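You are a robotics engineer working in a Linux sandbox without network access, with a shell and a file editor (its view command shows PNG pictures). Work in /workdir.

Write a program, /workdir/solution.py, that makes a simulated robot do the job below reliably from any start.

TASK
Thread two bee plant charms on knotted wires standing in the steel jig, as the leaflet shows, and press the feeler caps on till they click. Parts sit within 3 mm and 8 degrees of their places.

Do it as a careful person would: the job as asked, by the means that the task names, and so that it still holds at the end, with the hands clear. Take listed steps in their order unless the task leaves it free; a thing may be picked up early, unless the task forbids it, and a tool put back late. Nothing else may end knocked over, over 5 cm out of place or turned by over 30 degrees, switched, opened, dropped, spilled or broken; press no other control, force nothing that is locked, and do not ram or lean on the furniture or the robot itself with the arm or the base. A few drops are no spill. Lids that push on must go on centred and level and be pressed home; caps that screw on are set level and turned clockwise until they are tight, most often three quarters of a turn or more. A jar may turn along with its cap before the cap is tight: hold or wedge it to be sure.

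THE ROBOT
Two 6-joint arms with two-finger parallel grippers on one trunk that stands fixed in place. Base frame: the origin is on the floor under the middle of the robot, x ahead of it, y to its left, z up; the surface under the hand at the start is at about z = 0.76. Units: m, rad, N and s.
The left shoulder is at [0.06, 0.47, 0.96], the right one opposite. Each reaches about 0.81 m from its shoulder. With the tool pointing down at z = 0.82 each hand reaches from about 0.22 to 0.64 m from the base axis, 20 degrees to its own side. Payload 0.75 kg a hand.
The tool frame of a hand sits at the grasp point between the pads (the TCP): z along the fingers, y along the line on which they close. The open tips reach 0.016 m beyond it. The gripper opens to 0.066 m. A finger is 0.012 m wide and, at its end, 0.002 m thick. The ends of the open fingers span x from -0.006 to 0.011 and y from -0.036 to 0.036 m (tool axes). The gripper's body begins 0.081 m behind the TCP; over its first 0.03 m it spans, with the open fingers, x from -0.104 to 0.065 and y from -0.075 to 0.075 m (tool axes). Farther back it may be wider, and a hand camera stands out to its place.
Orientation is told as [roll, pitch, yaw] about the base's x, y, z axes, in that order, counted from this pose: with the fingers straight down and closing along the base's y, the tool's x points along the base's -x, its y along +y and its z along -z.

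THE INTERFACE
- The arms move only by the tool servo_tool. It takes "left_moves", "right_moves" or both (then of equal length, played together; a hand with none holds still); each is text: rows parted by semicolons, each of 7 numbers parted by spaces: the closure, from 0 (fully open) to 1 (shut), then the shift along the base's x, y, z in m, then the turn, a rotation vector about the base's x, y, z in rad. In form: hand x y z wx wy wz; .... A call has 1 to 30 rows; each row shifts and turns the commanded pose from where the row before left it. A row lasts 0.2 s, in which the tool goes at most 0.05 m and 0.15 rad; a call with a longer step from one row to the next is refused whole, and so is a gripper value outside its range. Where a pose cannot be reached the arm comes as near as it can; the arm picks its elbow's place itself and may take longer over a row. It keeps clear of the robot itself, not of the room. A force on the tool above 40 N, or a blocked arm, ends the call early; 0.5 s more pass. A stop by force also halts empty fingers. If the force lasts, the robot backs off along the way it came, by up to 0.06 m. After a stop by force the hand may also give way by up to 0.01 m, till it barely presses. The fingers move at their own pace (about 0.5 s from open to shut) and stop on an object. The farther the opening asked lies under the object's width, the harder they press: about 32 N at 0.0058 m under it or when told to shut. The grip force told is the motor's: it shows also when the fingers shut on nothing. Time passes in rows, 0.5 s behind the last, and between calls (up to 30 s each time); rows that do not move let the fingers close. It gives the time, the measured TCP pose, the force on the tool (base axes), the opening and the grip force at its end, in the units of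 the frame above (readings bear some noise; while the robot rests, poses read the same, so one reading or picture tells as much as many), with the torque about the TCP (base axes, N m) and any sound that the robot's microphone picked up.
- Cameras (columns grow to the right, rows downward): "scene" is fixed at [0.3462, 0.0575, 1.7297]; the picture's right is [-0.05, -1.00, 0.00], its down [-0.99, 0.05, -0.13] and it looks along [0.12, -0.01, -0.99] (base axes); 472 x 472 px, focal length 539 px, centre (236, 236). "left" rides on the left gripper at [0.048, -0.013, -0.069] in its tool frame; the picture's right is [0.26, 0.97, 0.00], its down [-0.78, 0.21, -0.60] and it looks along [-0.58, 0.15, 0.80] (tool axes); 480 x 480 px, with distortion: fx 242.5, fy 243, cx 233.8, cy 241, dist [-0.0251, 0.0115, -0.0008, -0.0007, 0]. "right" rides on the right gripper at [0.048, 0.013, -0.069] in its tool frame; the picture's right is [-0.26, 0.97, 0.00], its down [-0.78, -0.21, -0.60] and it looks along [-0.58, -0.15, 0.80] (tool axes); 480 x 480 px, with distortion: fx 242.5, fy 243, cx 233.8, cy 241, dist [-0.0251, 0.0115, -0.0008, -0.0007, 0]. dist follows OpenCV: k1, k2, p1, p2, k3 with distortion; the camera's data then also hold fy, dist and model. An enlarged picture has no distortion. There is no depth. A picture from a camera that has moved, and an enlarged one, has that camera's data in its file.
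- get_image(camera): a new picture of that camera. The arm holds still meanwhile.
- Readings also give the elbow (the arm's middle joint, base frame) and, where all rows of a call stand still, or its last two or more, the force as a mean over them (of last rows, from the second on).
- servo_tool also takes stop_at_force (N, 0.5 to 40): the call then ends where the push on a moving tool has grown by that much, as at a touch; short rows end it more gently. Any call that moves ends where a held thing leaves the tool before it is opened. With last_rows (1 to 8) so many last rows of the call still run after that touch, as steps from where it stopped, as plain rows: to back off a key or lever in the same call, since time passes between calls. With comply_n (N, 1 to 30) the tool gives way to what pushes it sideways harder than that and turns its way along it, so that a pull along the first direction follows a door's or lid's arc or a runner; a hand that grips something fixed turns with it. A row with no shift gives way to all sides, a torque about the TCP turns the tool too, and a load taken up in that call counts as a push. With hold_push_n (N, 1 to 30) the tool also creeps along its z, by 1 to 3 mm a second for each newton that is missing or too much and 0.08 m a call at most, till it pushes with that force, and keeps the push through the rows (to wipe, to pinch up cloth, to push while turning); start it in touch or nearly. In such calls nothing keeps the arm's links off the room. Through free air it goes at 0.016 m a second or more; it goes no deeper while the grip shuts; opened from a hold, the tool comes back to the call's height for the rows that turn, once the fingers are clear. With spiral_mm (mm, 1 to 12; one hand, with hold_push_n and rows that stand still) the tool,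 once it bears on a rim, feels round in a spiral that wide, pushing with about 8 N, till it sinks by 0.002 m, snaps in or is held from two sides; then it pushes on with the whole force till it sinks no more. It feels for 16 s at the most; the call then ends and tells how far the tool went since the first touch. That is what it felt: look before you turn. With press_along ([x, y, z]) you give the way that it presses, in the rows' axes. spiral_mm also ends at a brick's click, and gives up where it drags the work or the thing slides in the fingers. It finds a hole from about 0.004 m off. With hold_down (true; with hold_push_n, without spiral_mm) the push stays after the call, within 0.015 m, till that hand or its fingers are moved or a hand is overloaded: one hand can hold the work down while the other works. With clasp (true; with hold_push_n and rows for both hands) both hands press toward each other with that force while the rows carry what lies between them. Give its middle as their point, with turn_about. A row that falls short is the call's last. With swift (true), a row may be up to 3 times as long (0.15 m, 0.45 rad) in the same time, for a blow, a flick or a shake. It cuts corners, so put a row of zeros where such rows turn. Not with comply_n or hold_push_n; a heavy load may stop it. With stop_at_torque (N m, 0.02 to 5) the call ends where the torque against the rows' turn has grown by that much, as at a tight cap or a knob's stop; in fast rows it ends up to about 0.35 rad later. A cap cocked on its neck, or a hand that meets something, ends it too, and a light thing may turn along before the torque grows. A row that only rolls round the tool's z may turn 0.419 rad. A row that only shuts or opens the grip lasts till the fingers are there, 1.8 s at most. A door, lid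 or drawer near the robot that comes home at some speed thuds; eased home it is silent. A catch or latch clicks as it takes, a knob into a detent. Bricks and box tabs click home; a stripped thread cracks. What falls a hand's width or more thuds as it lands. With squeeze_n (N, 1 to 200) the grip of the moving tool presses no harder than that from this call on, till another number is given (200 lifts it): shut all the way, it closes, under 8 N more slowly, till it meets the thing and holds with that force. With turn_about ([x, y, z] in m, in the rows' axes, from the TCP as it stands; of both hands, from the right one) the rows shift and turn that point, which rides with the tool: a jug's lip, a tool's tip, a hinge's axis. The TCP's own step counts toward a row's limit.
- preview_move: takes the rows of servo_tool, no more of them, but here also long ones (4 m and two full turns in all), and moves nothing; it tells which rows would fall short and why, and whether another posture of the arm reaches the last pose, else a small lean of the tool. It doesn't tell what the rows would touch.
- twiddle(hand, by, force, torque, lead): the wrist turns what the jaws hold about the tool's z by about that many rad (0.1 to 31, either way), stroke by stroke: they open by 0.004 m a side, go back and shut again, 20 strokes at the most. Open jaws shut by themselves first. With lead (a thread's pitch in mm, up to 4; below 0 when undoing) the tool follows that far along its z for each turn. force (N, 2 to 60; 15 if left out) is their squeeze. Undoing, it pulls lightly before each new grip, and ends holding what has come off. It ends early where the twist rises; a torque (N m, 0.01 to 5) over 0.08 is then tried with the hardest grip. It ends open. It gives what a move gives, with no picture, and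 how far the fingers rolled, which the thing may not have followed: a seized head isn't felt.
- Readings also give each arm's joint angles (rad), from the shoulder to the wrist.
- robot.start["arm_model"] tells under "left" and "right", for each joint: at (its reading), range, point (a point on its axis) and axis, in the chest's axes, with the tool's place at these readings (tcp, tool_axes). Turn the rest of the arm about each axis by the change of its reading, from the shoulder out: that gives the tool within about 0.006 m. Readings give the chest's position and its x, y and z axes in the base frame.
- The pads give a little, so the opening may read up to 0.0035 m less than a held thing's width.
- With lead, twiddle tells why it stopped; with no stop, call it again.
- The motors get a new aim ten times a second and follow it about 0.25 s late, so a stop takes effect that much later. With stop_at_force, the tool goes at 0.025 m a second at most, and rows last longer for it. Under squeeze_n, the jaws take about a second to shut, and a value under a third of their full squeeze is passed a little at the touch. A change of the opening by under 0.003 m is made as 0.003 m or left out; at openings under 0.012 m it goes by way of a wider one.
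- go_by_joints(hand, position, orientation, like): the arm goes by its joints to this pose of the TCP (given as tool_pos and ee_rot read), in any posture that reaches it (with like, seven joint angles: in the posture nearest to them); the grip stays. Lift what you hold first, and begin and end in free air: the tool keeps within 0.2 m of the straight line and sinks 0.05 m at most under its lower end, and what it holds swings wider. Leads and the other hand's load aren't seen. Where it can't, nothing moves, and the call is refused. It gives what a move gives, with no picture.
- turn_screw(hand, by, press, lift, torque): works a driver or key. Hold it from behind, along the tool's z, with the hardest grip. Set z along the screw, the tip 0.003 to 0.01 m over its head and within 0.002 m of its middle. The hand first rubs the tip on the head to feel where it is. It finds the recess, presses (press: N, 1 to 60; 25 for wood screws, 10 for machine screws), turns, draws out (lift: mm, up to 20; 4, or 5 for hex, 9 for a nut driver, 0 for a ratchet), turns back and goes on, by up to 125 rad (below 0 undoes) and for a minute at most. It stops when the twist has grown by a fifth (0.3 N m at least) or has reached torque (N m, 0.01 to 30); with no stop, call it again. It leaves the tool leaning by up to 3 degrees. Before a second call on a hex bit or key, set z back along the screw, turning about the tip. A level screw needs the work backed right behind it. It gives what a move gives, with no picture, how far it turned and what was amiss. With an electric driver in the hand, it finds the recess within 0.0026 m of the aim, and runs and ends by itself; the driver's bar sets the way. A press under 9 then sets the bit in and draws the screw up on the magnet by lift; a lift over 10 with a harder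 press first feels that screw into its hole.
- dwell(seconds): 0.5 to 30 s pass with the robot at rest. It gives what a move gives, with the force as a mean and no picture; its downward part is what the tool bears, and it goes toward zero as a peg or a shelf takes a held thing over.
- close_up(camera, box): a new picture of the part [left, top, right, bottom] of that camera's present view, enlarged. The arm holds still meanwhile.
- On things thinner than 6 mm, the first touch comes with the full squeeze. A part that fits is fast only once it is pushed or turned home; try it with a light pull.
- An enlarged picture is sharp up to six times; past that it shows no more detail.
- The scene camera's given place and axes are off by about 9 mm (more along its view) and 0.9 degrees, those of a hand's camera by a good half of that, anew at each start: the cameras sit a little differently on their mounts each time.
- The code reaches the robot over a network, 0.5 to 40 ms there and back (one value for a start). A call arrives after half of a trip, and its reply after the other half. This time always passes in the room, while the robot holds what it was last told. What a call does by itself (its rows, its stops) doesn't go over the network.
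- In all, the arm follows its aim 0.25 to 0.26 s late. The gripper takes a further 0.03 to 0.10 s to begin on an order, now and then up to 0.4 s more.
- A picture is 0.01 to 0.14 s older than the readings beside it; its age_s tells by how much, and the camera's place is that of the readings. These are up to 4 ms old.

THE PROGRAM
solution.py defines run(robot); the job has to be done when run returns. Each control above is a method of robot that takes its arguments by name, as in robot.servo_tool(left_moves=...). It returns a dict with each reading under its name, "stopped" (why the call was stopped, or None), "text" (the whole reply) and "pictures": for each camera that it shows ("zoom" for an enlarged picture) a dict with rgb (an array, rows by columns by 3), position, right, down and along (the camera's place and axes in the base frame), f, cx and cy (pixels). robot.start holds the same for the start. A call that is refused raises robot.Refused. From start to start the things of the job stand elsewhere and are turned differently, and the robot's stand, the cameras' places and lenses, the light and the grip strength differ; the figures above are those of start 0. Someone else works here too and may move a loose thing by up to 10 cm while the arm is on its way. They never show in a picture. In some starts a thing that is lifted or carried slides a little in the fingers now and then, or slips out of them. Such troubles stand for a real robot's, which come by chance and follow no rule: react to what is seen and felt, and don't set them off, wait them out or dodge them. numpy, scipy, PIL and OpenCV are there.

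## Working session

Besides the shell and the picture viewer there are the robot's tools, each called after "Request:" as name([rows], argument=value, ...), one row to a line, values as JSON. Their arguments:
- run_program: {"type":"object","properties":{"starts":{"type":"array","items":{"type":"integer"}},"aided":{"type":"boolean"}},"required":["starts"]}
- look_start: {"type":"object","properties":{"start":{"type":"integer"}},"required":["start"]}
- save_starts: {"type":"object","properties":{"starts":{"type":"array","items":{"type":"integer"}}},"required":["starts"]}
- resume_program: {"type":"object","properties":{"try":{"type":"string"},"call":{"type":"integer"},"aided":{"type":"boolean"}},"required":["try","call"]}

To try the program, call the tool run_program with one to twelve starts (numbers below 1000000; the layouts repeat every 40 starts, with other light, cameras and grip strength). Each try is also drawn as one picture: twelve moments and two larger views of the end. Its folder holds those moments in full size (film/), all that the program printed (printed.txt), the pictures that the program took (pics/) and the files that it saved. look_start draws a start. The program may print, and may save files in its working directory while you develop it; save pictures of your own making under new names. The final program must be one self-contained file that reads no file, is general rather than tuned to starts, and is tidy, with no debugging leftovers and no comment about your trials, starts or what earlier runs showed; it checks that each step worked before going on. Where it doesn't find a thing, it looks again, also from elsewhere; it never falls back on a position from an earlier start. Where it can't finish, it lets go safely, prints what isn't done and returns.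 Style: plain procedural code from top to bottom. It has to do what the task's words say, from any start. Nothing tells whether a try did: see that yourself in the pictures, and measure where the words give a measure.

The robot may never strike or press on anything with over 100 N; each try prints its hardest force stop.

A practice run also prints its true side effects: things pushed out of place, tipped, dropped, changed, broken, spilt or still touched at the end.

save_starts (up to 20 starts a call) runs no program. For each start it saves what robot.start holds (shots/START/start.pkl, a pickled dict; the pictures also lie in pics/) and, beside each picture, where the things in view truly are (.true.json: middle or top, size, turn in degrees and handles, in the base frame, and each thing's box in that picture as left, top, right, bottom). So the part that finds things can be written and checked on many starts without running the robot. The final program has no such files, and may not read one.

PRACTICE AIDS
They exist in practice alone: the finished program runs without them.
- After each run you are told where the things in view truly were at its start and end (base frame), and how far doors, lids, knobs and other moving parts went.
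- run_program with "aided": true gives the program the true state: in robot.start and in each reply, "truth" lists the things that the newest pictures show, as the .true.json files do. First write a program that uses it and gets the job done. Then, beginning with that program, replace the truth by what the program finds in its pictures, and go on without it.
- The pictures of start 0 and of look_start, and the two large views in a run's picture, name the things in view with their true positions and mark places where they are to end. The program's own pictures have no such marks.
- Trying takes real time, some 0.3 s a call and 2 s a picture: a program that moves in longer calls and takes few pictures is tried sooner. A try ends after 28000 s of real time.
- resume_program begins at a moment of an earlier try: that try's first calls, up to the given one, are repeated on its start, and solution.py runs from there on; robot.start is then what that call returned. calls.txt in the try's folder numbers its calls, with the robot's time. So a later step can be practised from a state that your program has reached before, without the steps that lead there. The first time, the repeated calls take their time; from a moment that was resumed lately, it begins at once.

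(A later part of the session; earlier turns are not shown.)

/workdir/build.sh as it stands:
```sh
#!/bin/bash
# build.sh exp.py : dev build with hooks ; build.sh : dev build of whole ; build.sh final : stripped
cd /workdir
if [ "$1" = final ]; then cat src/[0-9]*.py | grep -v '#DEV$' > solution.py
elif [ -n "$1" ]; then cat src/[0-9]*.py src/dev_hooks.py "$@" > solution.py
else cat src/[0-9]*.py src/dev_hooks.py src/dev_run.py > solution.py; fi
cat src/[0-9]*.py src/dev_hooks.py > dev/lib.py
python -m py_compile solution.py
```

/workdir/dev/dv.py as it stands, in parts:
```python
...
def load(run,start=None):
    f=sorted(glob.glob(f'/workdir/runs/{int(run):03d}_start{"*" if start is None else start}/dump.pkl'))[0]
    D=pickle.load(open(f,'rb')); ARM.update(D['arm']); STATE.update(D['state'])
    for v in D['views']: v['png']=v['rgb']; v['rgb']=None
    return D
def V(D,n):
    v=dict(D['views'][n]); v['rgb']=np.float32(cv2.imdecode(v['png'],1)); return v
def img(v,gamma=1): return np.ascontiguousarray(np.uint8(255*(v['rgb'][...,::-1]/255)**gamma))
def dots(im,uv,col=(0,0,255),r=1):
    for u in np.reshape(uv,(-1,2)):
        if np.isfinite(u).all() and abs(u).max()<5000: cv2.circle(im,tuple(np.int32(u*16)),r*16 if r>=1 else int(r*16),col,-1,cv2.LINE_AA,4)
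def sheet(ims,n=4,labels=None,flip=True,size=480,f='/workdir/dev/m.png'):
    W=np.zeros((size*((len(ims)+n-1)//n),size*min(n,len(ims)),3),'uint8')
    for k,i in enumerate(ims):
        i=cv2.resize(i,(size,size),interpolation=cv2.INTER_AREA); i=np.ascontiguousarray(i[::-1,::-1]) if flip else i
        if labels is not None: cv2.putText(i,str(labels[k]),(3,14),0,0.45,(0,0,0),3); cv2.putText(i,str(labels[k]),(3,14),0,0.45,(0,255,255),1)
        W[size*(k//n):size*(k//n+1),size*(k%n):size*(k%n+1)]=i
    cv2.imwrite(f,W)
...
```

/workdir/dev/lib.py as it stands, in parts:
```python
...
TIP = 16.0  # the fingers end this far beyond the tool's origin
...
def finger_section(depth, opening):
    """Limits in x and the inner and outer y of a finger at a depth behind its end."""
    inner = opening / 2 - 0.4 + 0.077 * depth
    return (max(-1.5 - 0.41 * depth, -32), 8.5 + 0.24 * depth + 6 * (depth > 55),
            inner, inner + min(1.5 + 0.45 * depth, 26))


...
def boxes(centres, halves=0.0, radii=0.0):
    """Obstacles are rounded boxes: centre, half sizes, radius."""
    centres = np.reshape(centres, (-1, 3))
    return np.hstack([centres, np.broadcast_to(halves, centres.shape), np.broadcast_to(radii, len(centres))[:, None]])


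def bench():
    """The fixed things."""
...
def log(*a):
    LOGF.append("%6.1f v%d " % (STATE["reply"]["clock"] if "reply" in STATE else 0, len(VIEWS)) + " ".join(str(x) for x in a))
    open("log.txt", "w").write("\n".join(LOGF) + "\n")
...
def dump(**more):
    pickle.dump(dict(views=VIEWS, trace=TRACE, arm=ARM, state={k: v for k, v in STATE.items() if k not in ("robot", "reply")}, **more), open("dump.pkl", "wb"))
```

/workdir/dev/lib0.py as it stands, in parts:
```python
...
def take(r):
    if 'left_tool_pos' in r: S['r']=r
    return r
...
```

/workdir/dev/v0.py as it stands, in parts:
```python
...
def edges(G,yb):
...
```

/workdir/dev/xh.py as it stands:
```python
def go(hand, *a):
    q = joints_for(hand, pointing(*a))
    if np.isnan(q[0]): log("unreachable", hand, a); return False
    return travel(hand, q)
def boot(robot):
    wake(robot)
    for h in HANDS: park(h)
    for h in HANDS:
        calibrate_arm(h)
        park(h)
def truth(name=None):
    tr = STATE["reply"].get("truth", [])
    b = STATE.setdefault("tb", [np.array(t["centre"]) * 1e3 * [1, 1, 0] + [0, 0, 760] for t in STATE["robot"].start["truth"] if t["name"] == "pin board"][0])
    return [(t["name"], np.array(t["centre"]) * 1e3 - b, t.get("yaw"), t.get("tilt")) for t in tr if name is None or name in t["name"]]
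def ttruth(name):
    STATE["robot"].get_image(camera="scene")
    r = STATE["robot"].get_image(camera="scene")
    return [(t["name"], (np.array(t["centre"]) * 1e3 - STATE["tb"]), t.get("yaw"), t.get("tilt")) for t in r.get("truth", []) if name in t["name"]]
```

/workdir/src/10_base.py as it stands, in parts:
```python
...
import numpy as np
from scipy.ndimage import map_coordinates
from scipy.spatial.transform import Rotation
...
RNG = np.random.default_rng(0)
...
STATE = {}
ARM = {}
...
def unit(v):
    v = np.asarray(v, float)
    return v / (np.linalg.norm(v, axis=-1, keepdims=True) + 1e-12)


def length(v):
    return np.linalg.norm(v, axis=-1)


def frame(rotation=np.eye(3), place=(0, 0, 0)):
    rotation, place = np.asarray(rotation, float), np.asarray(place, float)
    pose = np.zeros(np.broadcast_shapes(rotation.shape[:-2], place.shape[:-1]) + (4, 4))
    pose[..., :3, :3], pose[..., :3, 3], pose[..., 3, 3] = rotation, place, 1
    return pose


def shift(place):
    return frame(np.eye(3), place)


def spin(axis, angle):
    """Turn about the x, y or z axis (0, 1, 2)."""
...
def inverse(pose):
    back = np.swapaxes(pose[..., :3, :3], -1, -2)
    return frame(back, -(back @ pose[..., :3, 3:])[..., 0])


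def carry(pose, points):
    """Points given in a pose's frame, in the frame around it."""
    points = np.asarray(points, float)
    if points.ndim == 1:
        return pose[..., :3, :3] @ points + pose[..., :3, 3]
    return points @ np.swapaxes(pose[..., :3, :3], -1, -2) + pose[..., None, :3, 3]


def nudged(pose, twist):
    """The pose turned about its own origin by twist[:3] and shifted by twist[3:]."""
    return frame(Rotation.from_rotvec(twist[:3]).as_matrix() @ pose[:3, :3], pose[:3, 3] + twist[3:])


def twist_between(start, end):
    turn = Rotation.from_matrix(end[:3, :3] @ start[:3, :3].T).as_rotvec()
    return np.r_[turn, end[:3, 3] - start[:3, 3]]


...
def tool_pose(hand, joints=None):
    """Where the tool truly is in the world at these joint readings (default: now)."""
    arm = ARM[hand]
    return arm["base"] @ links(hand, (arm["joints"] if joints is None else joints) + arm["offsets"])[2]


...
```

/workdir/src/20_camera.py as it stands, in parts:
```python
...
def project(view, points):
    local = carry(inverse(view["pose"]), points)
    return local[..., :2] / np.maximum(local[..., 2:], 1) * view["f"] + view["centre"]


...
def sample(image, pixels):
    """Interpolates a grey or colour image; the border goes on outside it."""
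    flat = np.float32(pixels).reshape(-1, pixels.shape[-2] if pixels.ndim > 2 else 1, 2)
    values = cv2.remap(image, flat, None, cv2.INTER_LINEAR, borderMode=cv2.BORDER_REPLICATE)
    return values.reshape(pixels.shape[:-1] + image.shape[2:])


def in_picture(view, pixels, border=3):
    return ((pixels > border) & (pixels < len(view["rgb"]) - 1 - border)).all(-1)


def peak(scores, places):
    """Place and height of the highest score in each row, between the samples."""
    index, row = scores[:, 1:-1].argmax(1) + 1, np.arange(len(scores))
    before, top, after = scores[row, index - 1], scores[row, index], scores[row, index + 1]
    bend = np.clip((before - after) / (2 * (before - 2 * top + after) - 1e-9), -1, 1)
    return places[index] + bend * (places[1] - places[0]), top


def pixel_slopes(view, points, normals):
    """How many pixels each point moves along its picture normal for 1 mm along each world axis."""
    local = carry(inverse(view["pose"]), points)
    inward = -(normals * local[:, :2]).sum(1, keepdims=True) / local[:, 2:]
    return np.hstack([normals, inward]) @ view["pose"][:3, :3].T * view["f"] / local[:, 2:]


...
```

View /workdir/dev/m.png

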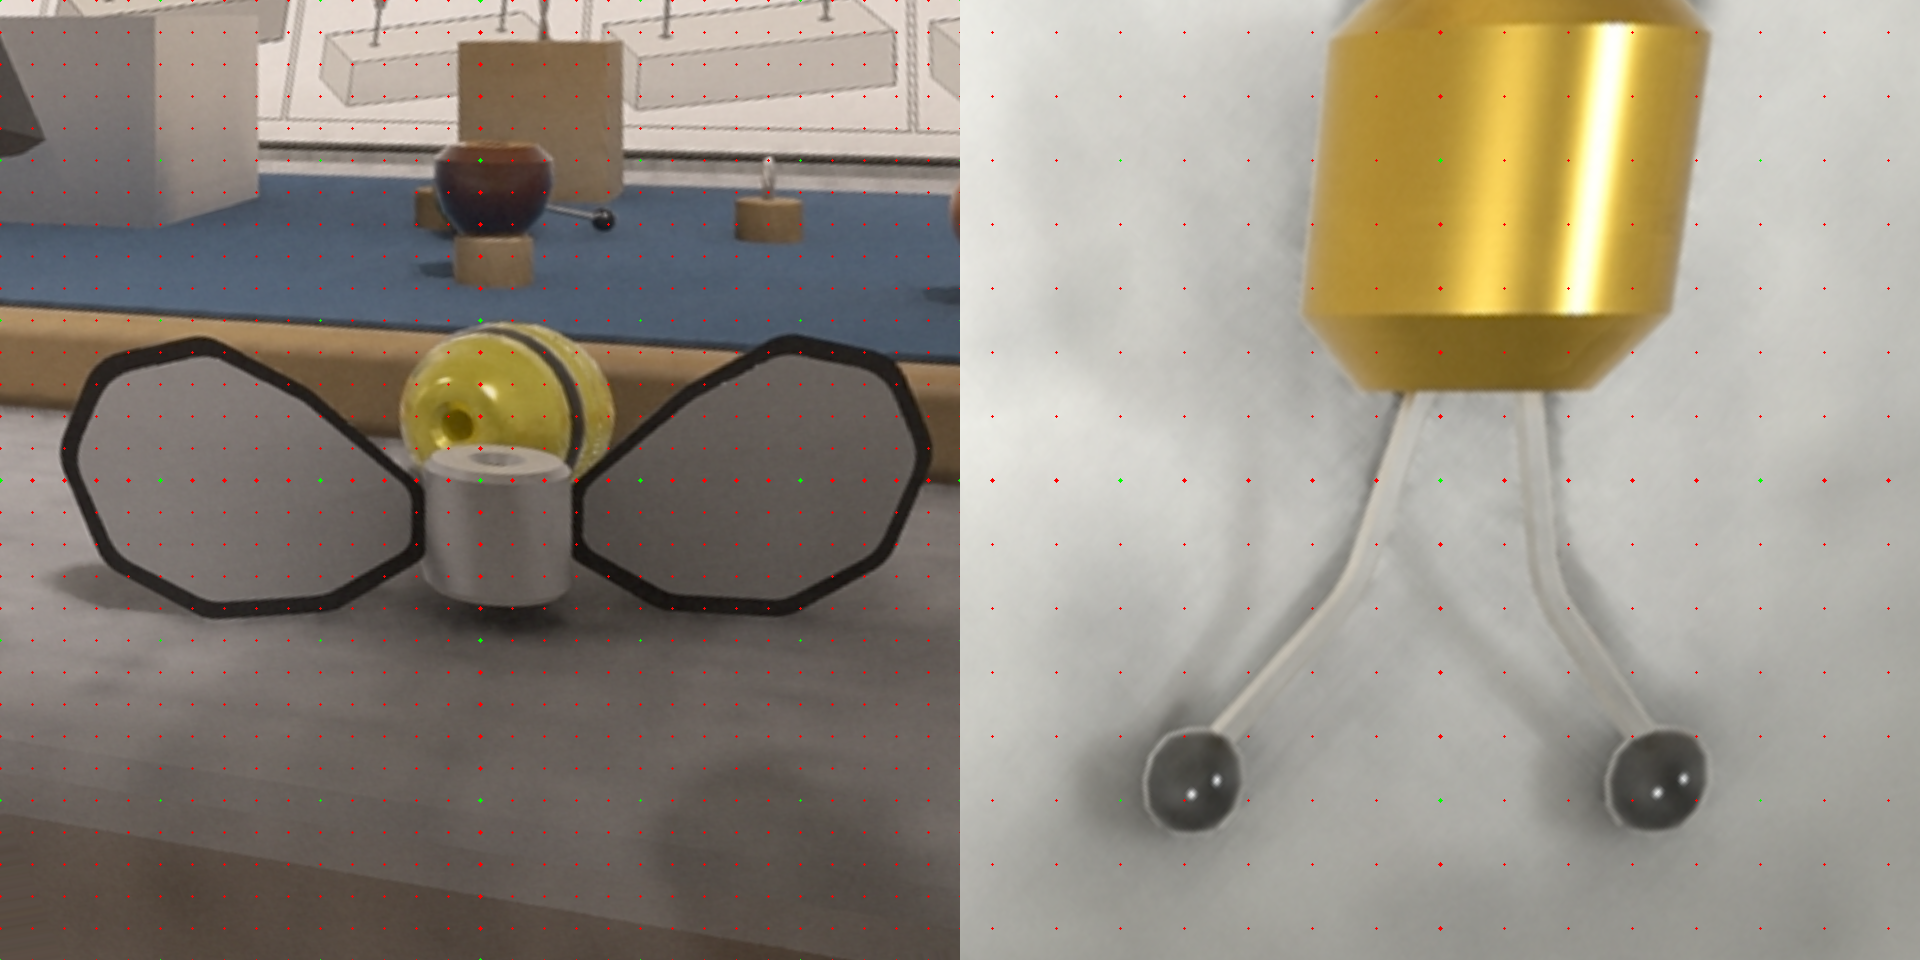

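```bash
cd /workdir && cat > src/25_shapes.py <<'E'
# ---------------------------------------------------------------- the parts' shapes

# Each part has its own frame: origin in the middle of its bead, z along the hole. The finished
# charm has every part's axes parallel to the world's. Profiles list (z, radius) from the bottom up.
PROFILES = {
    "tail": ((-5, 2.6), (-4.3, 3.4), (-2.7, 4.7), (-1, 5.5), (1, 6.0), (3.3, 5.95), (5, 4.4)),
    "body": ((-11, 2.9), (-10, 4.0), (-8, 5.3), (-5.5, 6.35), (-3, 6.9), (0, 7.15), (3, 6.9), (5.5, 6.35), (8, 5.3), (10, 4.0), (11, 2.9)),
    "collar": ((-4, 4.3), (-3.3, 5.4), (-2, 6.3), (0, 6.75), (2, 6.3), (3.3, 5.4), (4, 4.3)),
    "wings": ((-4, 4.1), (-3.5, 4.6), (3.5, 4.6), (4, 4.1)),
    "head": ((-6, 3.5), (-5, 5.0), (-3.5, 6.15), (-1.8, 6.75), (0, 6.95), (1.8, 6.75), (3.5, 6.15), (5, 5.0), (6, 3.5)),
    "cap": ((-5.5, 4.0), (-4.2, 5.5), (3.5, 5.5), (5.5, 3.5)),
}
BLADE = np.array([(4.7, -1.8), (4.7, 2.5), (12.1, 8.9), (18.3, 12.1), (24.75, 10.6), (27.1, 4.7), (24.75, -2.1), (18.5, -5.6), (10.5, -5.2)])
FEELER = np.array([7.0, 16.5])
EYE = np.array([0.5, 1.0, 1.55])  # angle from the front, height, radius
WIRE, KNOT = 121.0, (-71.5, -66.7)  # the wire's frame lies at its top
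# How an outline's inside differs from its outside in (brightness, warmth); zeros stand for any way.
DARK, LIGHT, WARM, ANY = (-1.0, 0.3), (1.0, 0.0), (0.0, 0.8), (0.0, 0.0)


def turned(profile, count=36):
    angles = np.linspace(0, 2 * np.pi, count, endpoint=False)
    return np.vstack([np.c_[radius * np.cos(angles), radius * np.sin(angles), np.full(count, z)] for z, radius in profile])


def ball(centre, radius, count=20):
    return centre + turned([(radius * np.sin(a), radius * np.cos(a)) for a in np.linspace(-1.4, 1.4, count // 2)], count)


def planes_of(points, margin=0.0):
    """The faces of a convex solid as rows (outward normal, offset), moved outward by a margin."""
    return np.unique(ConvexHull(points).equations.round(2), axis=0) - [0, 0, 0, margin]


def blade(side, inset, thickness):
    sides = unit(np.roll(BLADE, -1, 0) - BLADE)
    corners = BLADE + inset * (sides - np.roll(sides, 1, 0)) / np.abs(np.linalg.det(np.stack([sides, np.roll(sides, 1, 0)], 1)))[:, None]
    return np.array([(x, y * side, z) for y, z in corners for x in (-thickness / 2, thickness / 2)])


def make_shape(kind):
    """A part as convex pieces with their contrasts and weights, the solids that hide things, and balls that fill it."""
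    if kind == "wire":
        knot = [(z, 2.7) for z in KNOT]
        return dict(pieces=[(turned([(0, 0.7), (-WIRE, 0.7)], 12), ANY, 1), (turned(knot), ANY, 1)], solids=[planes_of(turned(knot, 12))],
                    balls=np.array([(0, 0, z, 1.5) for z in np.linspace(-WIRE + 1.5, 0, 21)] + [(0, 0, np.mean(KNOT), 3.5)]))
    profile = np.array(PROFILES[kind])
    (bottom, _), (top, _), radius = profile[0], profile[-1], profile[:, 1].max()
    pieces = [(turned(profile), dict(tail=DARK, head=DARK, wings=ANY).get(kind, WARM), 1)]
    pieces += [(turned([(z, 1.85)], 24), ANY, 1) for z in (bottom, top)[:1 if kind == "cap" else 2]]
    solids = [planes_of(turned(profile, 12), -0.05)]
    balls = [(0, 0, z, min(radius, top)) for z in np.unique([min(bottom + radius, 0), 0, max(top - radius, 0)])]
    if radius > top + 1:
        balls += [(*place, top) for place in turned([(0, radius - top)], 6)]
    if kind in ("tail", "wings", "cap"):
        pieces += [(turned([crease]), ANY, 0.6) for crease in dict(tail=profile[-2:], wings=profile[::3], cap=profile)[kind]]
    if kind == "body":
        pieces += [(turned([(z, np.interp(z, *profile.T) - 0.05)]), ANY, 0.7) for z in (-5, -3, 2.3, 5)]
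    for side in (1, -1):
        if kind == "head":
            pieces.append((carry(spin(2, np.pi + side * EYE[0]) @ shift([6.95, 0, EYE[1]]) @ spin(1, np.pi / 2 - 0.1),
                                 turned([(0, EYE[2]), (0.4, 1.0)], 12)), LIGHT, 2.5))
        if kind == "cap":
            pieces.append((ball(np.r_[0, FEELER * [side, 1]], 1.5), DARK, 2))
            solids.append(planes_of(ball(np.r_[0, FEELER * [side, 1]], 1.4, 8)))
            balls += [(0, side * y, z, size) for y, z, size in ((2, 8, 1), (3.3, 11.5, 1), (5, 14, 1), (*FEELER, 1.7))]
        if kind == "wings":
            pieces += [(blade(side, 0, 0.5), DARK, 0.6), (blade(side, 1.05, 0.02), LIGHT, 0.6)]
            balls += [(0, side * y, z, 1.5) for y, z in np.vstack([BLADE, (BLADE + np.roll(BLADE, 1, 0)) / 2, BLADE / 2 + [8, 1.5]]) * 0.94 + [1, 0.2]]
    return dict(pieces=pieces, solids=solids, balls=np.array(balls, float))


SHAPES = {kind: make_shape(kind) for kind in (*PROFILES, "wire")}


def load_balls(kind, pose):
    balls = SHAPES[kind]["balls"]
    return np.c_[carry(pose, balls[:, :3]), balls[:, 3]]


def thing_boxes(thing):
    balls = load_balls(thing["kind"], thing["pose"])
    return boxes(balls[:, :3], 0, balls[:, 3] + thing.get("doubt", 0))


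def finger_points(opening, side, depths=(0, 22, 50, 85)):
    sections = [(depth, finger_section(depth, opening)) for depth in depths]
    return np.array([(x, side * y, TIP - depth) for depth, (low, high, inner, outer) in sections
                     for x in (low, high) for y in (inner, outer)])


def moved_planes(pose, planes):
    normals = planes[:, :3] @ pose[:3, :3].T
    return np.c_[normals, planes[:, 3] - normals @ pose[:3, 3]]


def screens(view, without=()):
    """The solids that may hide something in a view: bench, fingers and parts."""
    found = [np.c_[np.vstack([np.eye(3), -np.eye(3)]), np.r_[-box[:3], box[:3]] - np.tile(box[3:6], 2)] for box in bench()[1:5]]
    for hand, (joints, opening) in view["arms"].items():
        own = hand == view["camera"]
        tool = view["pose"] @ inverse(ARM[hand]["mount"]) if own else tool_pose(hand, joints)
        found += [moved_planes(tool, planes_of(finger_points(opening, side), 0.3 if own else 0.8)) for side in (1, -1)]
    for thing in STATE["things"]:
        if all(thing is not skip for skip in without):
            found += [moved_planes(thing["pose"], planes) for planes in SHAPES[thing["kind"]]["solids"]]
    return found


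def hidden(eye, points, solids):
    """Which points lie behind or in a solid, seen from the eye; one column for each solid."""
    planes, firsts = np.float32(np.vstack(solids)), np.cumsum([0] + [len(planes) for planes in solids[:-1]])
    start, end = planes @ np.float32([*eye, 1]), np.float32(points) @ planes[:, :3].T + planes[:, 3]
    share = start / (start - end + 1e-9)
    enter = np.maximum.reduceat(np.where(start > 0, np.where(end < 0, share, 2), 0), firsts, 1)
    return enter < np.minimum.reduceat(np.where((start <= 0) & (end > 0), share, 1), firsts, 1)


E
cat > src/30_fit.py <<'E'
# ---------------------------------------------------------------- fitting shapes to pictures

CHANCE = 0.3  # the edge score that clutter reaches


def scale_at(view, point):
    """Pixels to the millimetre."""
    return view["f"] / max(carry(inverse(view["pose"]), point)[2], 10)


def tone_slopes(rgb, blur):
    """Slopes of brightness and warmth along the rows, then down the columns."""
    logs = np.log(cv2.GaussianBlur(rgb, (0, 0), blur) + 10)
    tones = logs @ np.float32([[0.33, 0.5], [0.33, 0.5], [0.33, -1]])
    return np.dstack([cv2.Sobel(tones, -1, 1, 0, scale=0.125), cv2.Sobel(tones, -1, 0, 1, scale=0.125)])


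def edge_strength(slopes, normals, contrast):
    """How strong an edge with these outward normals and this contrast is."""
    across = slopes[..., :2] * normals[..., :1] + slopes[..., 2:] * normals[..., 1:]
    along = slopes[..., 2:] * normals[..., :1] - slopes[..., :2] * normals[..., 1:]
    signed = -(across * contrast).sum(-1) - 1.2 * np.abs((along * contrast).sum(-1))
    return np.maximum(np.where(np.any(contrast, -1), signed, 0.7 * (length(across) - 1.2 * length(along))), 0)


def near_screens(view, kind, pose, without, reach):
    """Those screens of a view that come near a part."""
    balls = load_balls(kind, pose)
    solids = screens(view, without)
    grown = [planes - [0, 0, 0, reach + balls[:, 3].max()] for planes in solids]
    return [planes for planes, near in zip(solids, hidden(view["pose"][:3, 3], balls[:, :3], grown).any(0)) if near]


def outline(view, shape, pose, solids, spacing):
    """The visible outline: world points, pixels, outward normals in the picture, and the piece of each."""
    rows, seen_from = [], inverse(view["pose"]) @ pose
    for number, (points, _, _) in enumerate(shape["pieces"]):
        local = carry(seen_from, points)
        flat = local[:, :2] * (max(seen_from[2, 3], 10) / np.maximum(local[:, 2:], 10))
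        loop = cv2.convexHull(np.float32(flat), returnPoints=False)[:, 0]
        ahead = np.r_[loop[1:], loop[0]]
        sides = flat[ahead] - flat[loop]
        lengths = np.hypot(*sides.T) + 1e-9
        run = np.cumsum(lengths)
        at = np.arange(spacing / 2, run[-1], spacing)
        side = np.searchsorted(run, at)
        share = ((run[side] - at) / lengths[side])[:, None]
        rows.append(np.hstack([points[loop[side]] * share + points[ahead[side]] * (1 - share),
                               sides[side, ::-1] * [1, -1] / lengths[side, None], np.full((len(at), 1), number)]))
    rows = np.vstack(rows)
    points = carry(pose, rows[:, :3])
    pixels = project(view, points)
    solids = solids + [moved_planes(pose, planes) for planes in shape["solids"]]
    shown = in_picture(view, pixels) & ~hidden(view["pose"][:3, 3], points, solids).any(1)
    return points[shown], pixels[shown], rows[shown, 3:5], rows[shown, 5].astype(int)


def edge_maps(view, at, half, contrasts, slack):
    """Edge scores around a point at 3 px/mm, for each contrast and 16 directions, spread by slack mm."""
    step, size = scale_at(view, at) / 3, int(6 * half)
    corner = project(view, at) - step * size / 2
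    grid = corner + step * np.stack(np.meshgrid(np.arange(size), np.arange(size)), -1)
    slopes = tone_slopes(sample(cv2.GaussianBlur(view["rgb"], (0, 0), 0.4 * step), grid), 0.5)
    maps = []
    for contrast in contrasts:
        for angle in np.arange(16) * np.pi / 8:
            strength = edge_strength(slopes, np.float32([np.cos(angle), np.sin(angle)]), np.float32(contrast))
            score = strength / (strength + 0.04)
            for _ in range(int(3 * slack)):
                score = np.maximum(score, cv2.dilate(score, np.ones((3, 3))) * (1 - 0.12 / slack))
            maps.append(score - cv2.blur(score, (31, 31)) * 0.5 - CHANCE / 2)
    return np.array(maps), corner, step


def search(kind, guesses, views, reach, without=(), rounds=((12, 0.15), (4, 0.07))):
    """The best poses of a part near some guesses at one place, trying shifts of up to reach (x, y, z)."""
    shape, at = SHAPES[kind], guesses[0][:3, 3]
    contrasts = sorted({contrast for _, contrast, _ in shape["pieces"]})
    layers = np.array([16 * contrasts.index(contrast) for _, contrast, _ in shape["pieces"]])
    weights = np.array([weight for _, _, weight in shape["pieces"]], np.float32)
    shifts = np.stack(np.meshgrid(*[np.linspace(-far, far, 2 * int(far / 0.7) + 1) for far in reach]), -1).reshape(-1, 3)
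    half = length(shape["balls"][:, :3]).max() + 1.5 * length(reach) + 12
    tables = []
    for view in views:
        maps, corner, step = edge_maps(view, at, half, contrasts, 1.2)
        moves = np.round((project(view, at + shifts) - project(view, at)) / step / 2) @ [2, 2 * maps.shape[2]]
        moves, which = np.unique(moves.astype(int), return_inverse=True)
        tables.append((view, near_screens(view, kind, guesses[0], without, 20), maps, corner, step, moves, which))

    def tried(pose):
        pose, total = frame(pose[:3, :3], at), -0.3 * length(shifts / (np.array(reach) + 0.1)) ** 2
        for view, solids, maps, corner, step, moves, which in tables:
            _, pixels, normals, pieces = outline(view, shape, pose, solids, 1.0)
            layer = layers[pieces] + np.round(np.arctan2(normals[:, 1], normals[:, 0]) * 8 / np.pi).astype(int) % 16
            places = np.round((pixels - corner) / step).astype(int) @ [1, maps.shape[2]] + layer * maps[0].size
            total = total + (weights[pieces] @ maps.take(places[:, None] + moves, mode="clip"))[which]
        return total.max(), shift(shifts[total.argmax()]) @ pose

    found = [tried(guess) for guess in guesses]
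    for count, spread in rounds:
        found = sorted(found, key=lambda trial: -trial[0])[:count]
        for number in range(len(found)):
            for _ in range(12):
                trial = tried(nudged(found[number][1], np.r_[RNG.normal(0, spread, 3), 0, 0, 0]))
                found[number] = max(found[number], trial, key=lambda trial: trial[0])
    return [pose for _, pose in sorted(found, key=lambda trial: -trial[0])]


def refine(kind, pose, views, slacks, spread=(0.15, 0.15, 0.15, 3, 3, 3), without=(), reaches=(1.2, 1.2, 0.8, 0.8, 0.5, 0.35, 0.35)):
    """Draws a part's outline onto the nearest edges. Each view may be off by its slack, in mm.

    Returns the pose, the mean edge score, the evidence over chance, the views' offsets and the covariance.
    """
    shape, start, offsets = SHAPES[kind], pose, np.zeros((len(views), 2))
    contrasts, weights = (np.array([piece[column] for piece in shape["pieces"]]) for column in (1, 2))
    solids = [near_screens(view, kind, pose, without, 3) for view in views]
    prior = np.r_[spread, np.repeat(slacks, 2)] ** -2.0
    for view in views:
        if "slopes" not in view:
            view["slopes"] = tone_slopes(view["rgb"], 1.1)
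    for reach in reaches:
        rows, gaps_seen, trust, scores, counts = [], [], [], [], []
        for number, view in enumerate(views):
            points, pixels, normals, pieces = outline(view, shape, pose, solids[number], 0.4)
            if len(points) == 0:
                continue
            scale, places = scale_at(view, pose[:3, 3]), np.linspace(-reach, reach, 25)
            line = pixels[:, None] + scale * (offsets[number] + places[:, None] * normals[:, None])
            strength = edge_strength(sample(view["slopes"], line), normals[:, None], contrasts[pieces, None])
            gap, best = peak(np.sqrt(strength) * np.exp(-0.7 * (places / reach) ** 2), places)
            slopes = pixel_slopes(view, points, normals) / scale
            rows.append(np.hstack([np.cross(points - pose[:3, 3], slopes), slopes, np.kron(np.eye(len(views))[number], normals)]))
            gaps_seen.append(gap)
            trust.append(weights[pieces] * best ** 2 / (best ** 2 + 0.02))
            nearby = strength[:, np.abs(places) <= max(0.15, 1 / scale)].max(1)
            scores.append(nearby / (nearby + 0.012))
            counts.append(weights[pieces] * 0.4)
        if not rows:
            return dict(pose=start, score=0.0, evidence=0.0, offsets=offsets, covariance=np.diag(1 / prior[:6]))
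        rows, gap, trust, scores, counts = (np.concatenate(part) for part in (rows, gaps_seen, trust, scores, counts))
        change, so_far = np.zeros(len(prior)), np.r_[twist_between(start, pose), offsets.ravel()]
        for width in (1.0, 0.5, 0.35, 0.35):
            weight = trust / (1 + ((gap - rows @ change) / (width * reach)) ** 2) ** 2 / 0.4 ** 2
            normal = rows.T @ (rows * weight[:, None]) + np.diag(prior)
            change = np.linalg.solve(normal, rows.T @ (weight * gap) - prior * so_far)
        pose, offsets = nudged(pose, change[:6]), offsets + change[6:].reshape(-1, 2)
    return dict(pose=pose, score=scores @ counts / counts.sum(), evidence=(scores - CHANCE) @ counts, offsets=offsets,
                covariance=np.linalg.inv(normal)[:6, :6])


def resting_turns(kind):
    """The ways in which a part may stand or lie."""
    tilts, steps = {"wings": ((0, 20, 90, 110, 180, -20, -90, -110), 12), "cap": ((0, 80, 105, 130, -80, -105, -130), 9),
                    "tail": ((0, 60, 100, 180, -60, -100), 6)}.get(kind, ((0, 90), 8))
    return [spin(2, yaw) @ spin(1, np.radians(tilt)) for tilt in tilts
            for yaw in np.arange(steps if tilt % 180 or kind in ("wings", "cap") else 1) * np.pi / steps]


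def identify(kind, place, views, slacks, reach=(4, 4, 3), without=()):
    """The pose of a part that lies near a place, turned in any way."""
    def best_of(poses):
        return max((refine(kind, pose, views, slacks, without=without) for pose in poses), key=lambda fit: fit["evidence"])

    fit = best_of(search(kind, [shift(place) @ turn for turn in resting_turns(kind)], views, reach, without))
    if kind in ("head", "cap"):
        spun = [fit["pose"] @ spin(2, angle) @ spin(0, flip) for angle in np.arange(24) * np.pi / 12 for flip in (0, np.pi)]
        other = best_of(search(kind, spun, views, (1.5, 1.5, 1.5), without, ((6, 0.07),)))
        fit = max(fit, other, key=lambda fit: fit["evidence"])
    return fit


E
sed -i 's/^from scipy.ndimage import map_coordinates/from scipy.spatial import ConvexHull/' src/10_base.py
./build.sh dev/xh.py dev/x4.py
cat >> dev/dv2.py <<'E'
from dv import *
KIND={'tail bead':'tail','collar bead':'collar','striped body bead':'body','eyed head bead':'head','eyelet with wings':'wings','feeler cap':'cap','knotted twin wire':'wire'}
def overlay(v,kind,pose,off=(0,0),without=(),gamma=0.85,col=(0,0,255),im=None,r=0.8):
    im=img(v,gamma) if im is None else im
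    p,px,n,pc=outline(v,SHAPES[kind],pose,screens(v,without),0.4)
    dots(im,px+np.array(off)*scale_at(v,pose[:3,3]),col,r); return im
def cases(runs=((17,0),(17,3),(17,4),(17,7),(17,13))):
    for r,s in runs:
        D=load(r,s); STATE['things']=[]; g={}
        for n,name,c,yaw,tilt in D['index']:
            if abs(project(D['views'][n],c)-240).max()<(60 if 'wire' not in name else 1e9): g.setdefault((KIND[name],tuple(c),yaw,tilt),[]).append(n)
        for (kind,c,yaw,tilt),ns in g.items(): yield D,s,kind,np.array(c),yaw,tilt,ns
def angles(T):
    return np.degrees(np.arctan2(T[1,0],T[0,0])).round(1), np.degrees(np.arccos(np.clip(T[2,2],-1,1))).round(1)
E
cat > dev/c6.py <<'E'
from dv2 import *
import sys
want=sys.argv[1]; ims=[];lab=[]; out=[]
for D,s,kind,c,yaw,tilt,ns in cases():
    if kind!=want: continue
    vs=[V(D,n) for n in ns][:3]; t=time.time()
    f=identify(kind,c,vs,[0.5]*len(vs),(4,4,3) if kind not in('cap','wings') else (9,9,5))
    print(s,ns,c,yaw,tilt,'->',f['pose'][:3,3]-c,angles(f['pose']),'sc %.2f ev %.0f'%(f['score'],f['evidence']),abs(f['offsets']).max().round(2),'%.1fs'%(time.time()-t))
    out.append((s,ns,f))
    for v,o in zip(vs,f['offsets']): ims.append(overlay(v,kind,f['pose'],o,r=1)); lab.append(f's{s} v{v["n"]}')
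pickle.dump(out,open(f'fits_{want}.pkl','wb'))
sheet(ims[:30],6,lab,size=320)
E
cd dev; python c6.py cap
```

```text
0 [17, 18, 19, 20, 21] [-146.  -35.    4.] 159.0 105 -> [-1.87 -6.31  2.77] (np.float64(89.6), np.float64(107.4)) sc 0.71 ev 156 0.87 3.4s
0 [44, 45, 46, 47, 48] [-123.  -69.    4.] -105.0 105 -> [ 6.74 -2.16  2.38] (np.float64(-11.4), np.float64(105.3)) sc 0.73 ev 152 0.48 3.3s
3 [29, 30, 31, 32, 33] [ -5. 100.  14.] 111.0 105 -> [-4.69 -2.19  2.89] (np.float64(-151.0), np.float64(106.0)) sc 0.73 ev 159 0.78 3.2s
3 [56, 57, 58, 59, 60] [  36. -189.   14.] -80.0 107 -> [7.51 0.58 3.19] (np.float64(18.7), np.float64(107.7)) sc 0.69 ev 144 0.25 3.3s
4 [17, 18, 19, 21] [-136.  104.    4.] 147.0 105 -> [-2.6  -6.05  2.91] (np.float64(-115.0), np.float64(105.7)) sc 0.71 ev 149 0.65 3.1s
4 [44, 45, 46, 47, 48] [-79. -71.  14.] -75.0 113 -> [6.73 2.19 2.82] (np.float64(-179.2), np.float64(112.8)) sc 0.69 ev 134 0.44 3.1s
7 [20, 21, 22, 23, 24] [-137.   13.    4.] 147.0 105 -> [-1.82 -4.02  3.14] (np.float64(59.9), np.float64(105.3)) sc 0.73 ev 166 0.32 3.3s
7 [47, 48, 49, 50, 51] [-91. -86.   7.] 38.0 83 -> [-1.79  6.25 -0.87] (np.float64(24.5), np.float64(81.7)) sc 0.72 ev 139 0.48 3.3s
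13 [17, 18, 19, 20, 21] [-114.  234.    4.] 159.0 105 -> [-2.13 -5.89  2.03] (np.float64(-124.8), np.float64(107.1)) sc 0.74 ev 156 0.15 3.4s
13 [57, 58, 59, 60, 61] [ 68. -63.  14.] 3.0 105 -> [0.26 7.85 2.74] (np.float64(87.6), np.float64(105.7)) sc 0.77 ev 157 0.55 3.4s
```

View /workdir/dev/m.png

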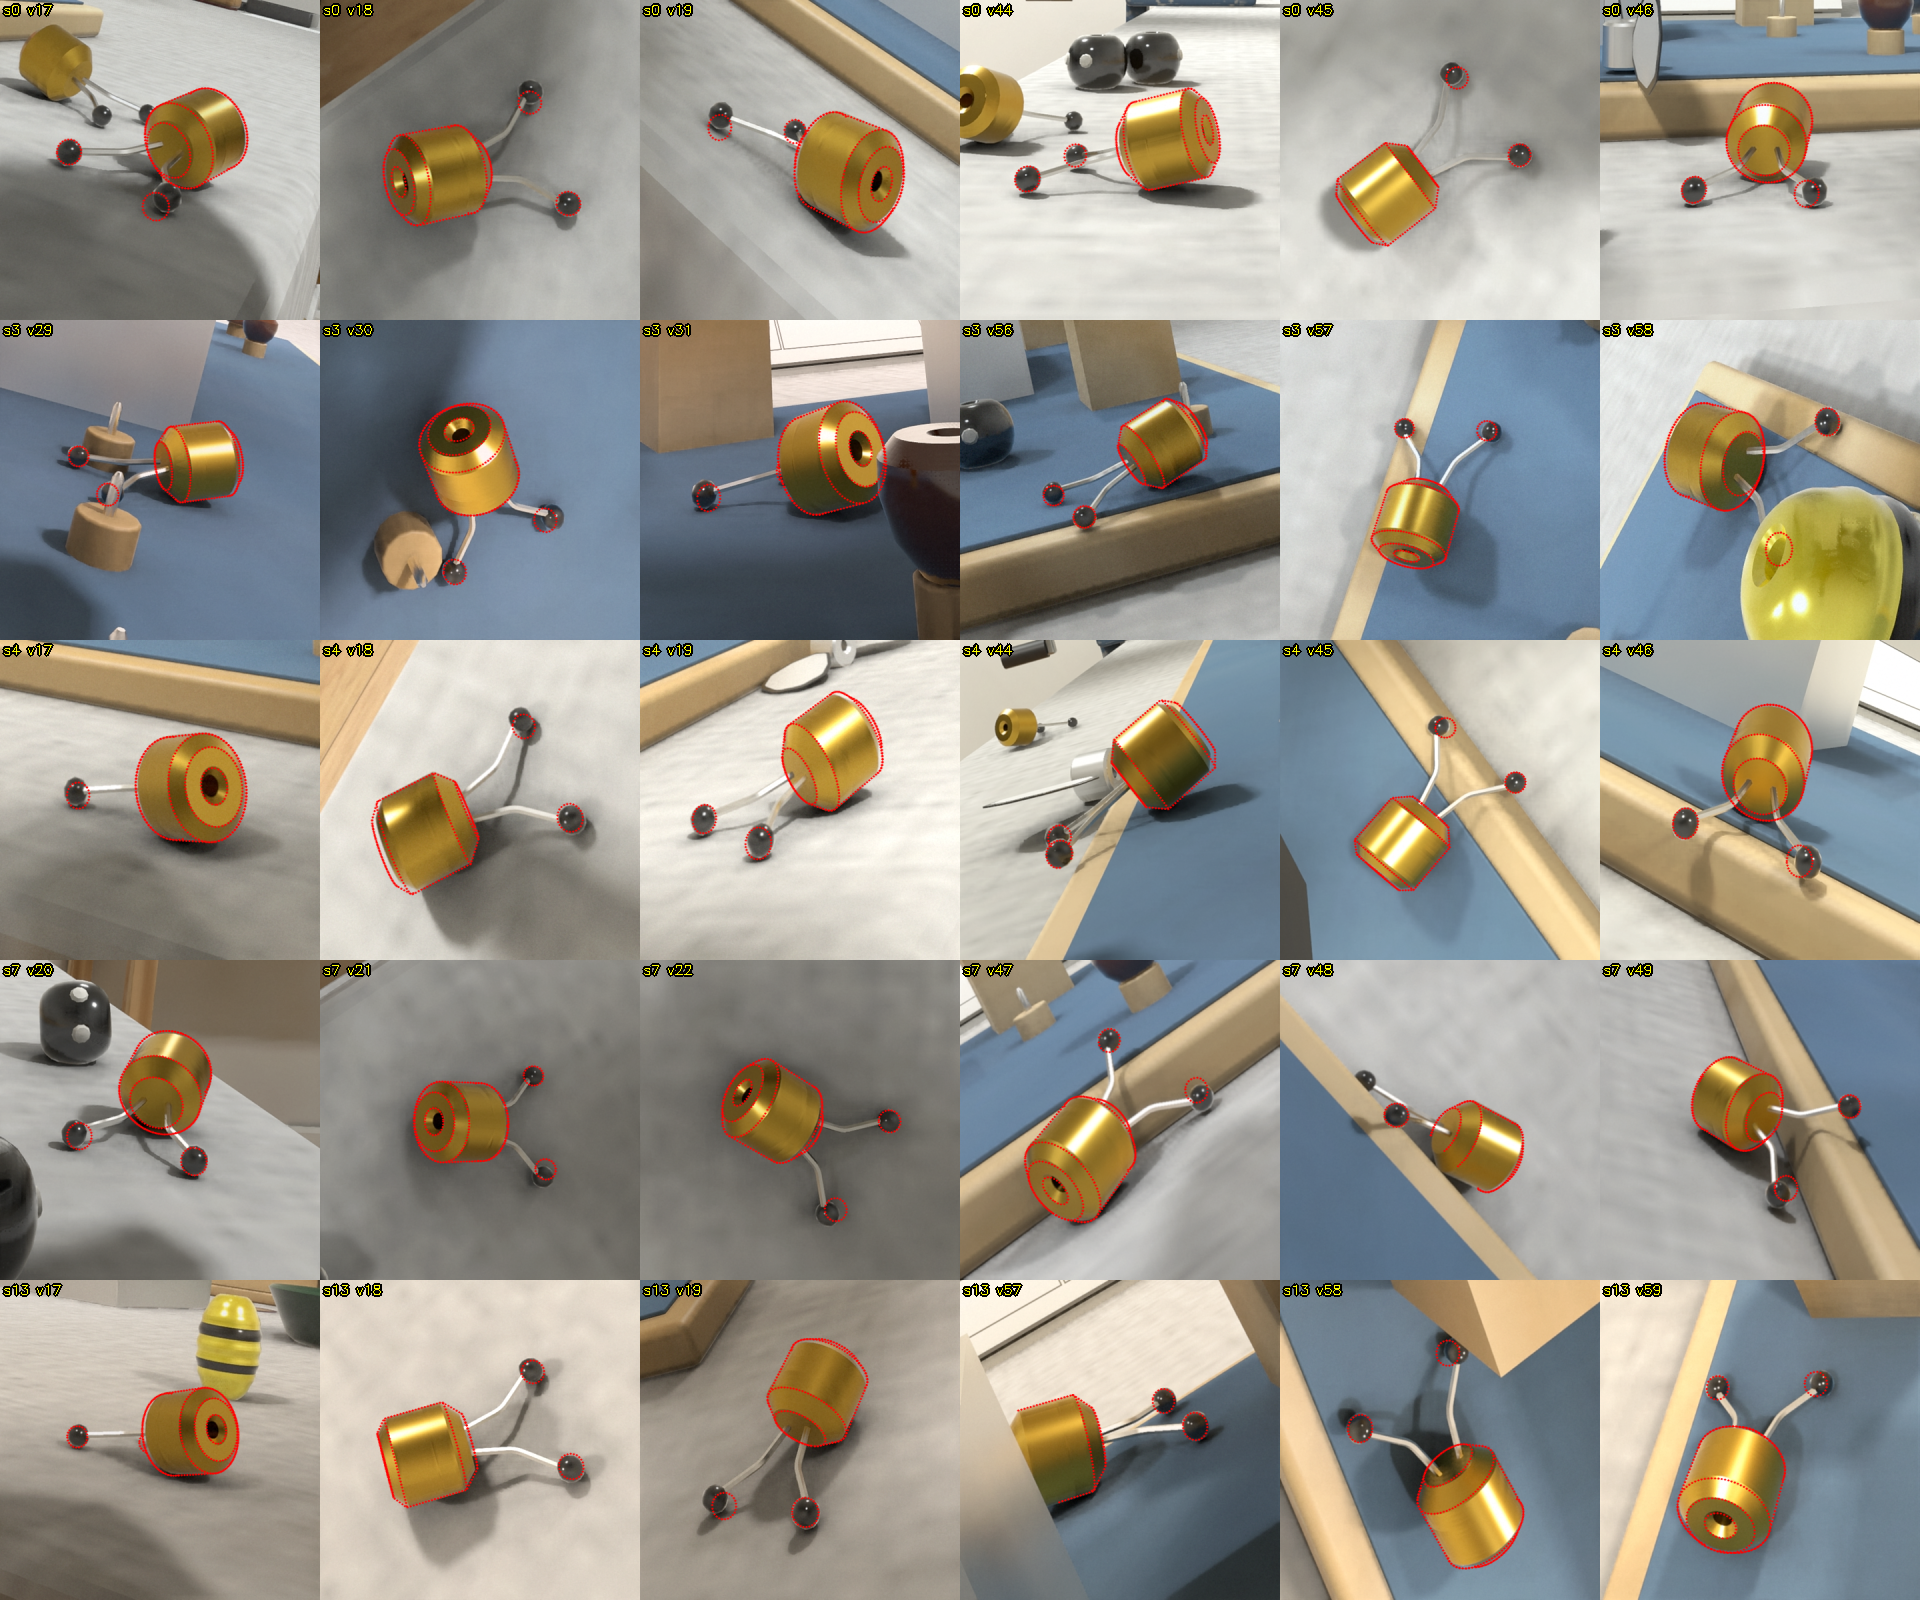

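```bash
cd /workdir/dev && sed -i 's/return np.degrees(np.arctan2(T\[1,0\],T\[0,0\])).round(1), np.degrees(np.arccos(np.clip(T\[2,2\],-1,1))).round(1)/return "yaw %.1f tilt %.1f"%(np.degrees(np.arctan2(T[1,0],T[0,0])), np.degrees(np.arccos(np.clip(T[2,2],-1,1))))/' dv2.py; export OMP_NUM_THREADS=1; (python c6.py wings > o1; python c6.py tail >> o1; python c6.py collar >> o1) & (python c6.py body > o2; python c6.py head >> o2); wait; cat o1 o2
```

```text
0 [39, 40, 41, 42, 43] [95. 49.  6.] -70.0 108 -> [-2.   -0.21  2.72] yaw -178.5 tilt 107.8 sc 0.83 ev 317 1.12 3.4s
0 [49, 50, 51, 52, 53] [-74. -51.  18.] -169.0 3 -> [ 0.11 -0.11 -2.61] yaw 100.7 tilt 3.4 sc 0.78 ev 258 0.26 3.2s
3 [17, 18, 19, 21] [-132.  119.    9.] 67.0 0 -> [ 1.    0.39 -3.42] yaw 156.4 tilt 0.4 sc 0.83 ev 293 0.93 3.3s
3 [41, 42, 43, 44, 45] [-108.  -59.    4.] -36.0 90 -> [2.47 2.45 0.78] yaw -35.2 tilt 89.8 sc 0.73 ev 213 0.45 3.4s
4 [22, 23, 24, 25, 26] [-99.  -3.   4.] 74.0 90 -> [ 4.06 -0.81  1.28] yaw -98.8 tilt 91.0 sc 0.71 ev 206 0.76 3.2s
4 [49, 50, 51, 52, 53] [ -64. -226.    9.] -138.0 0 -> [ 0.43  0.21 -2.63] yaw 132.4 tilt 0.5 sc 0.78 ev 252 0.31 3.3s
7 [25, 26, 27, 28, 29] [-128.  206.    9.] 53.0 0 -> [ 0.7   0.23 -2.32] yaw 143.3 tilt 0.4 sc 0.84 ev 292 0.48 3.1s
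7 [60, 61, 62, 63, 64] [  96. -159.    6.] -49.0 101 -> [-1.48 -0.7   1.37] yaw 177.7 tilt 100.2 sc 0.76 ev 224 0.6 3.0s
13 [22, 23, 24, 25, 26] [-92.  58.  14.] -167.0 19 -> [ 1.61  0.41 -1.52] yaw 101.8 tilt 19.3 sc 0.76 ev 236 0.32 3.1s
13 [38, 39, 40, 41, 42] [-146.   -2.    9.] -74.0 0 -> [ 0.6   0.57 -2.91] yaw 16.3 tilt 0.9 sc 0.76 ev 241 0.82 3.1s
0 [28, 29] [-50. 105.  20.] -90.0 0 -> [ 0.96 -0.34  0.24] yaw -40.4 tilt 0.3 sc 0.77 ev 70 0.1 0.4s
0 [54, 55] [ -50. -105.   20.] -90.0 0 -> [ 0.76 -0.04 -0.11] yaw -21.6 tilt 1.4 sc 0.72 ev 64 0.21 0.4s
3 [25, 26] [-50. 105.  20.] -90.0 0 -> [ 0.87  0.68 -0.59] yaw 141.0 tilt 18.9 sc 0.68 ev 59 0.52 0.4s
3 [46, 47] [ -50. -105.   20.] -90.0 0 -> [ 0.39 -0.22  0.71] yaw -36.9 tilt 0.2 sc 0.75 ev 68 0.05 0.4s
4 [30, 31] [-50. 105.  20.] -90.0 0 -> [ 0.97 -0.04  0.44] yaw 0.8 tilt 0.5 sc 0.77 ev 73 0.59 0.4s
4 [54, 55] [ -50. -105.   20.] -90.0 0 -> [ 0.72 -0.11  0.28] yaw 91.6 tilt 1.4 sc 0.75 ev 70 0.41 0.4s
7 [36, 37] [-50. 105.  20.] -90.0 0 -> [ 0.99 -0.68  0.37] yaw 180.0 tilt 1.5 sc 0.80 ev 80 0.12 0.4s
7 [52, 53] [ -50. -105.   20.] -90.0 0 -> [ 0.74  0.32 -0.12] yaw 97.9 tilt 19.8 sc 0.62 ev 48 0.42 0.4s
13 [27, 28] [-50. 105.  20.] -90.0 0 -> [ 0.73 -0.66  0.45] yaw 82.9 tilt 0.5 sc 0.78 ev 73 0.21 0.4s
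13 [46, 47] [ -50. -105.   20.] -90.0 0 -> [1.02 0.65 0.4 ] yaw 6.1 tilt 1.4 sc 0.80 ev 79 0.86 0.4s
0 [30, 31] [-50. 155.  19.] -90.0 0 -> [ 0.55 -0.45  0.57] yaw 0.4 tilt 5.9 sc 0.80 ev 50 0.32 0.3s
0 [56, 57] [ -50. -155.   19.] -90.0 0 -> [ 0.97 -0.7   0.55] yaw 13.9 tilt 5.9 sc 0.78 ev 48 0.2 0.3s
3 [27, 28] [-50. 155.  19.] -90.0 0 -> [ 1.33 -0.76  0.9 ] yaw -4.4 tilt 1.5 sc 0.79 ev 51 0.21 0.3s
3 [48, 49] [ -50. -155.   19.] -90.0 0 -> [ 0.73 -0.53  1.1 ] yaw 0.6 tilt 4.6 sc 0.84 ev 54 0.15 0.3s
4 [32, 33] [-50. 155.  19.] -90.0 0 -> [0.88 0.59 0.85] yaw 3.6 tilt 3.2 sc 0.79 ev 49 0.15 0.3s
4 [56, 57] [ -50. -155.   19.] -90.0 0 -> [0.48 0.53 0.92] yaw -7.1 tilt 8.2 sc 0.82 ev 52 0.49 0.3s
7 [38, 39] [-50. 155.  19.] -90.0 0 -> [ 0.48 -0.98  0.95] yaw 1.1 tilt 7.5 sc 0.82 ev 51 0.35 0.3s
7 [54, 55] [ -50. -155.   19.] -90.0 0 -> [0.7  0.93 0.67] yaw -0.2 tilt 6.4 sc 0.83 ev 55 0.72 0.3s
13 [29, 30] [-50. 155.  19.] -90.0 0 -> [0.84 0.54 1.19] yaw 0.1 tilt 1.2 sc 0.82 ev 51 0.22 0.3s
13 [48, 49] [ -50. -155.   19.] -90.0 0 -> [ 1.19 -0.1   1.11] yaw 14.2 tilt 2.0 sc 0.80 ev 51 0.8 0.3s
0 [32, 33, 34] [ -2. 224.  11.] 19.0 0 -> [ 1.23 -0.33  0.63] yaw -1.3 tilt 0.9 sc 0.78 ev 166 0.57 0.8s
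0 [62, 63, 64] [  58. -220.   11.] -106.0 0 -> [ 0.54 -0.02  0.36] yaw 4.7 tilt 0.8 sc 0.78 ev 165 0.42 0.8s
3 [22, 23, 24] [-101.  115.    7.] 104.0 85 -> [ 1.39  0.41 -0.01] yaw -85.3 tilt 84.3 sc 0.78 ev 149 0.75 0.8s
3 [50, 51, 52] [ -10. -186.   21.] -147.0 0 -> [ 1.04 -0.53  1.11] yaw -7.3 tilt 0.4 sc 0.81 ev 178 0.34 0.8s
4 [27, 28, 29] [-75. 222.   7.] -5.0 95 -> [-0.25 -0.31 -0.11] yaw -19.6 tilt 95.8 sc 0.78 ev 166 0.36 0.8s
4 [58, 59, 60] [   8. -255.   11.] 179.0 0 -> [0.52 0.05 0.48] yaw -1.2 tilt 1.2 sc 0.79 ev 170 0.57 0.8s
7 [30, 31, 32] [-111.  116.   11.] 18.0 0 -> [1.09 0.06 0.6 ] yaw 4.1 tilt 0.9 sc 0.75 ev 158 0.26 0.8s
7 [44, 45, 46] [65. 32. 21.] 64.0 0 -> [ 0.93 -0.3   1.02] yaw 8.3 tilt 1.8 sc 0.80 ev 174 0.42 0.8s
13 [31, 32, 33] [-40. 257.  11.] 88.0 0 -> [0.75 0.13 0.3 ] yaw 25.7 tilt 1.0 sc 0.79 ev 167 0.35 0.8s
13 [54, 55, 56] [  62. -213.    7.] 28.0 85 -> [ 1.58  0.22 -0.1 ] yaw -118.1 tilt 98.4 sc 0.66 ev 121 0.35 0.8s
0 [22, 23, 24] [-140.   31.    6.] -43.0 0 -> [ 0.42 -0.54  0.12] yaw -47.3 tilt 98.2 sc 0.62 ev 90 0.41 1.1s
0 [25, 26, 27] [-128.   42.    6.] 104.0 0 -> [ 0.54 -0.13  0.14] yaw 100.3 tilt 156.1 sc 0.70 ev 85 0.34 1.1s
3 [38, 39, 40] [-140.   48.    6.] -85.0 99 -> [ 0.61 -1.07  0.22] yaw 99.4 tilt 100.1 sc 0.66 ev 92 0.24 1.1s
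3 [53, 54, 55] [  17. -138.   16.] -39.0 0 -> [ 0.62 -0.32  0.33] yaw 50.5 tilt 1.3 sc 0.79 ev 139 0.56 1.1s
4 [38, 39, 40] [103.  31.   6.] 22.0 180 -> [ 1.68  0.28 -0.5 ] yaw -10.4 tilt 176.1 sc 0.66 ev 105 0.65 1.1s
4 [41, 42, 43] [-131.  -55.    6.] 176.0 0 -> [0.31 0.27 0.44] yaw -73.7 tilt 92.6 sc 0.60 ev 77 0.25 1.1s
7 [17, 18, 19] [-137.  -28.    6.] 98.0 81 -> [0.96 0.6  0.92] yaw -109.9 tilt 78.6 sc 0.77 ev 134 0.42 1.1s
7 [33, 34, 35] [-105.   52.    6.] -56.0 0 -> [0.78 0.05 0.46] yaw 35.3 tilt 1.7 sc 0.77 ev 124 0.31 1.1s
13 [43, 44, 45] [-116.  -91.    6.] 171.0 0 -> [0.87 0.46 0.56] yaw 52.6 tilt 87.0 sc 0.58 ev 81 0.8 1.1s
13 [62, 63, 64] [69.  2. 16.] 115.0 0 -> [ 1.26  0.77 -0.09] yaw -91.5 tilt 118.1 sc 0.52 ev 59 0.32 1.1s
```

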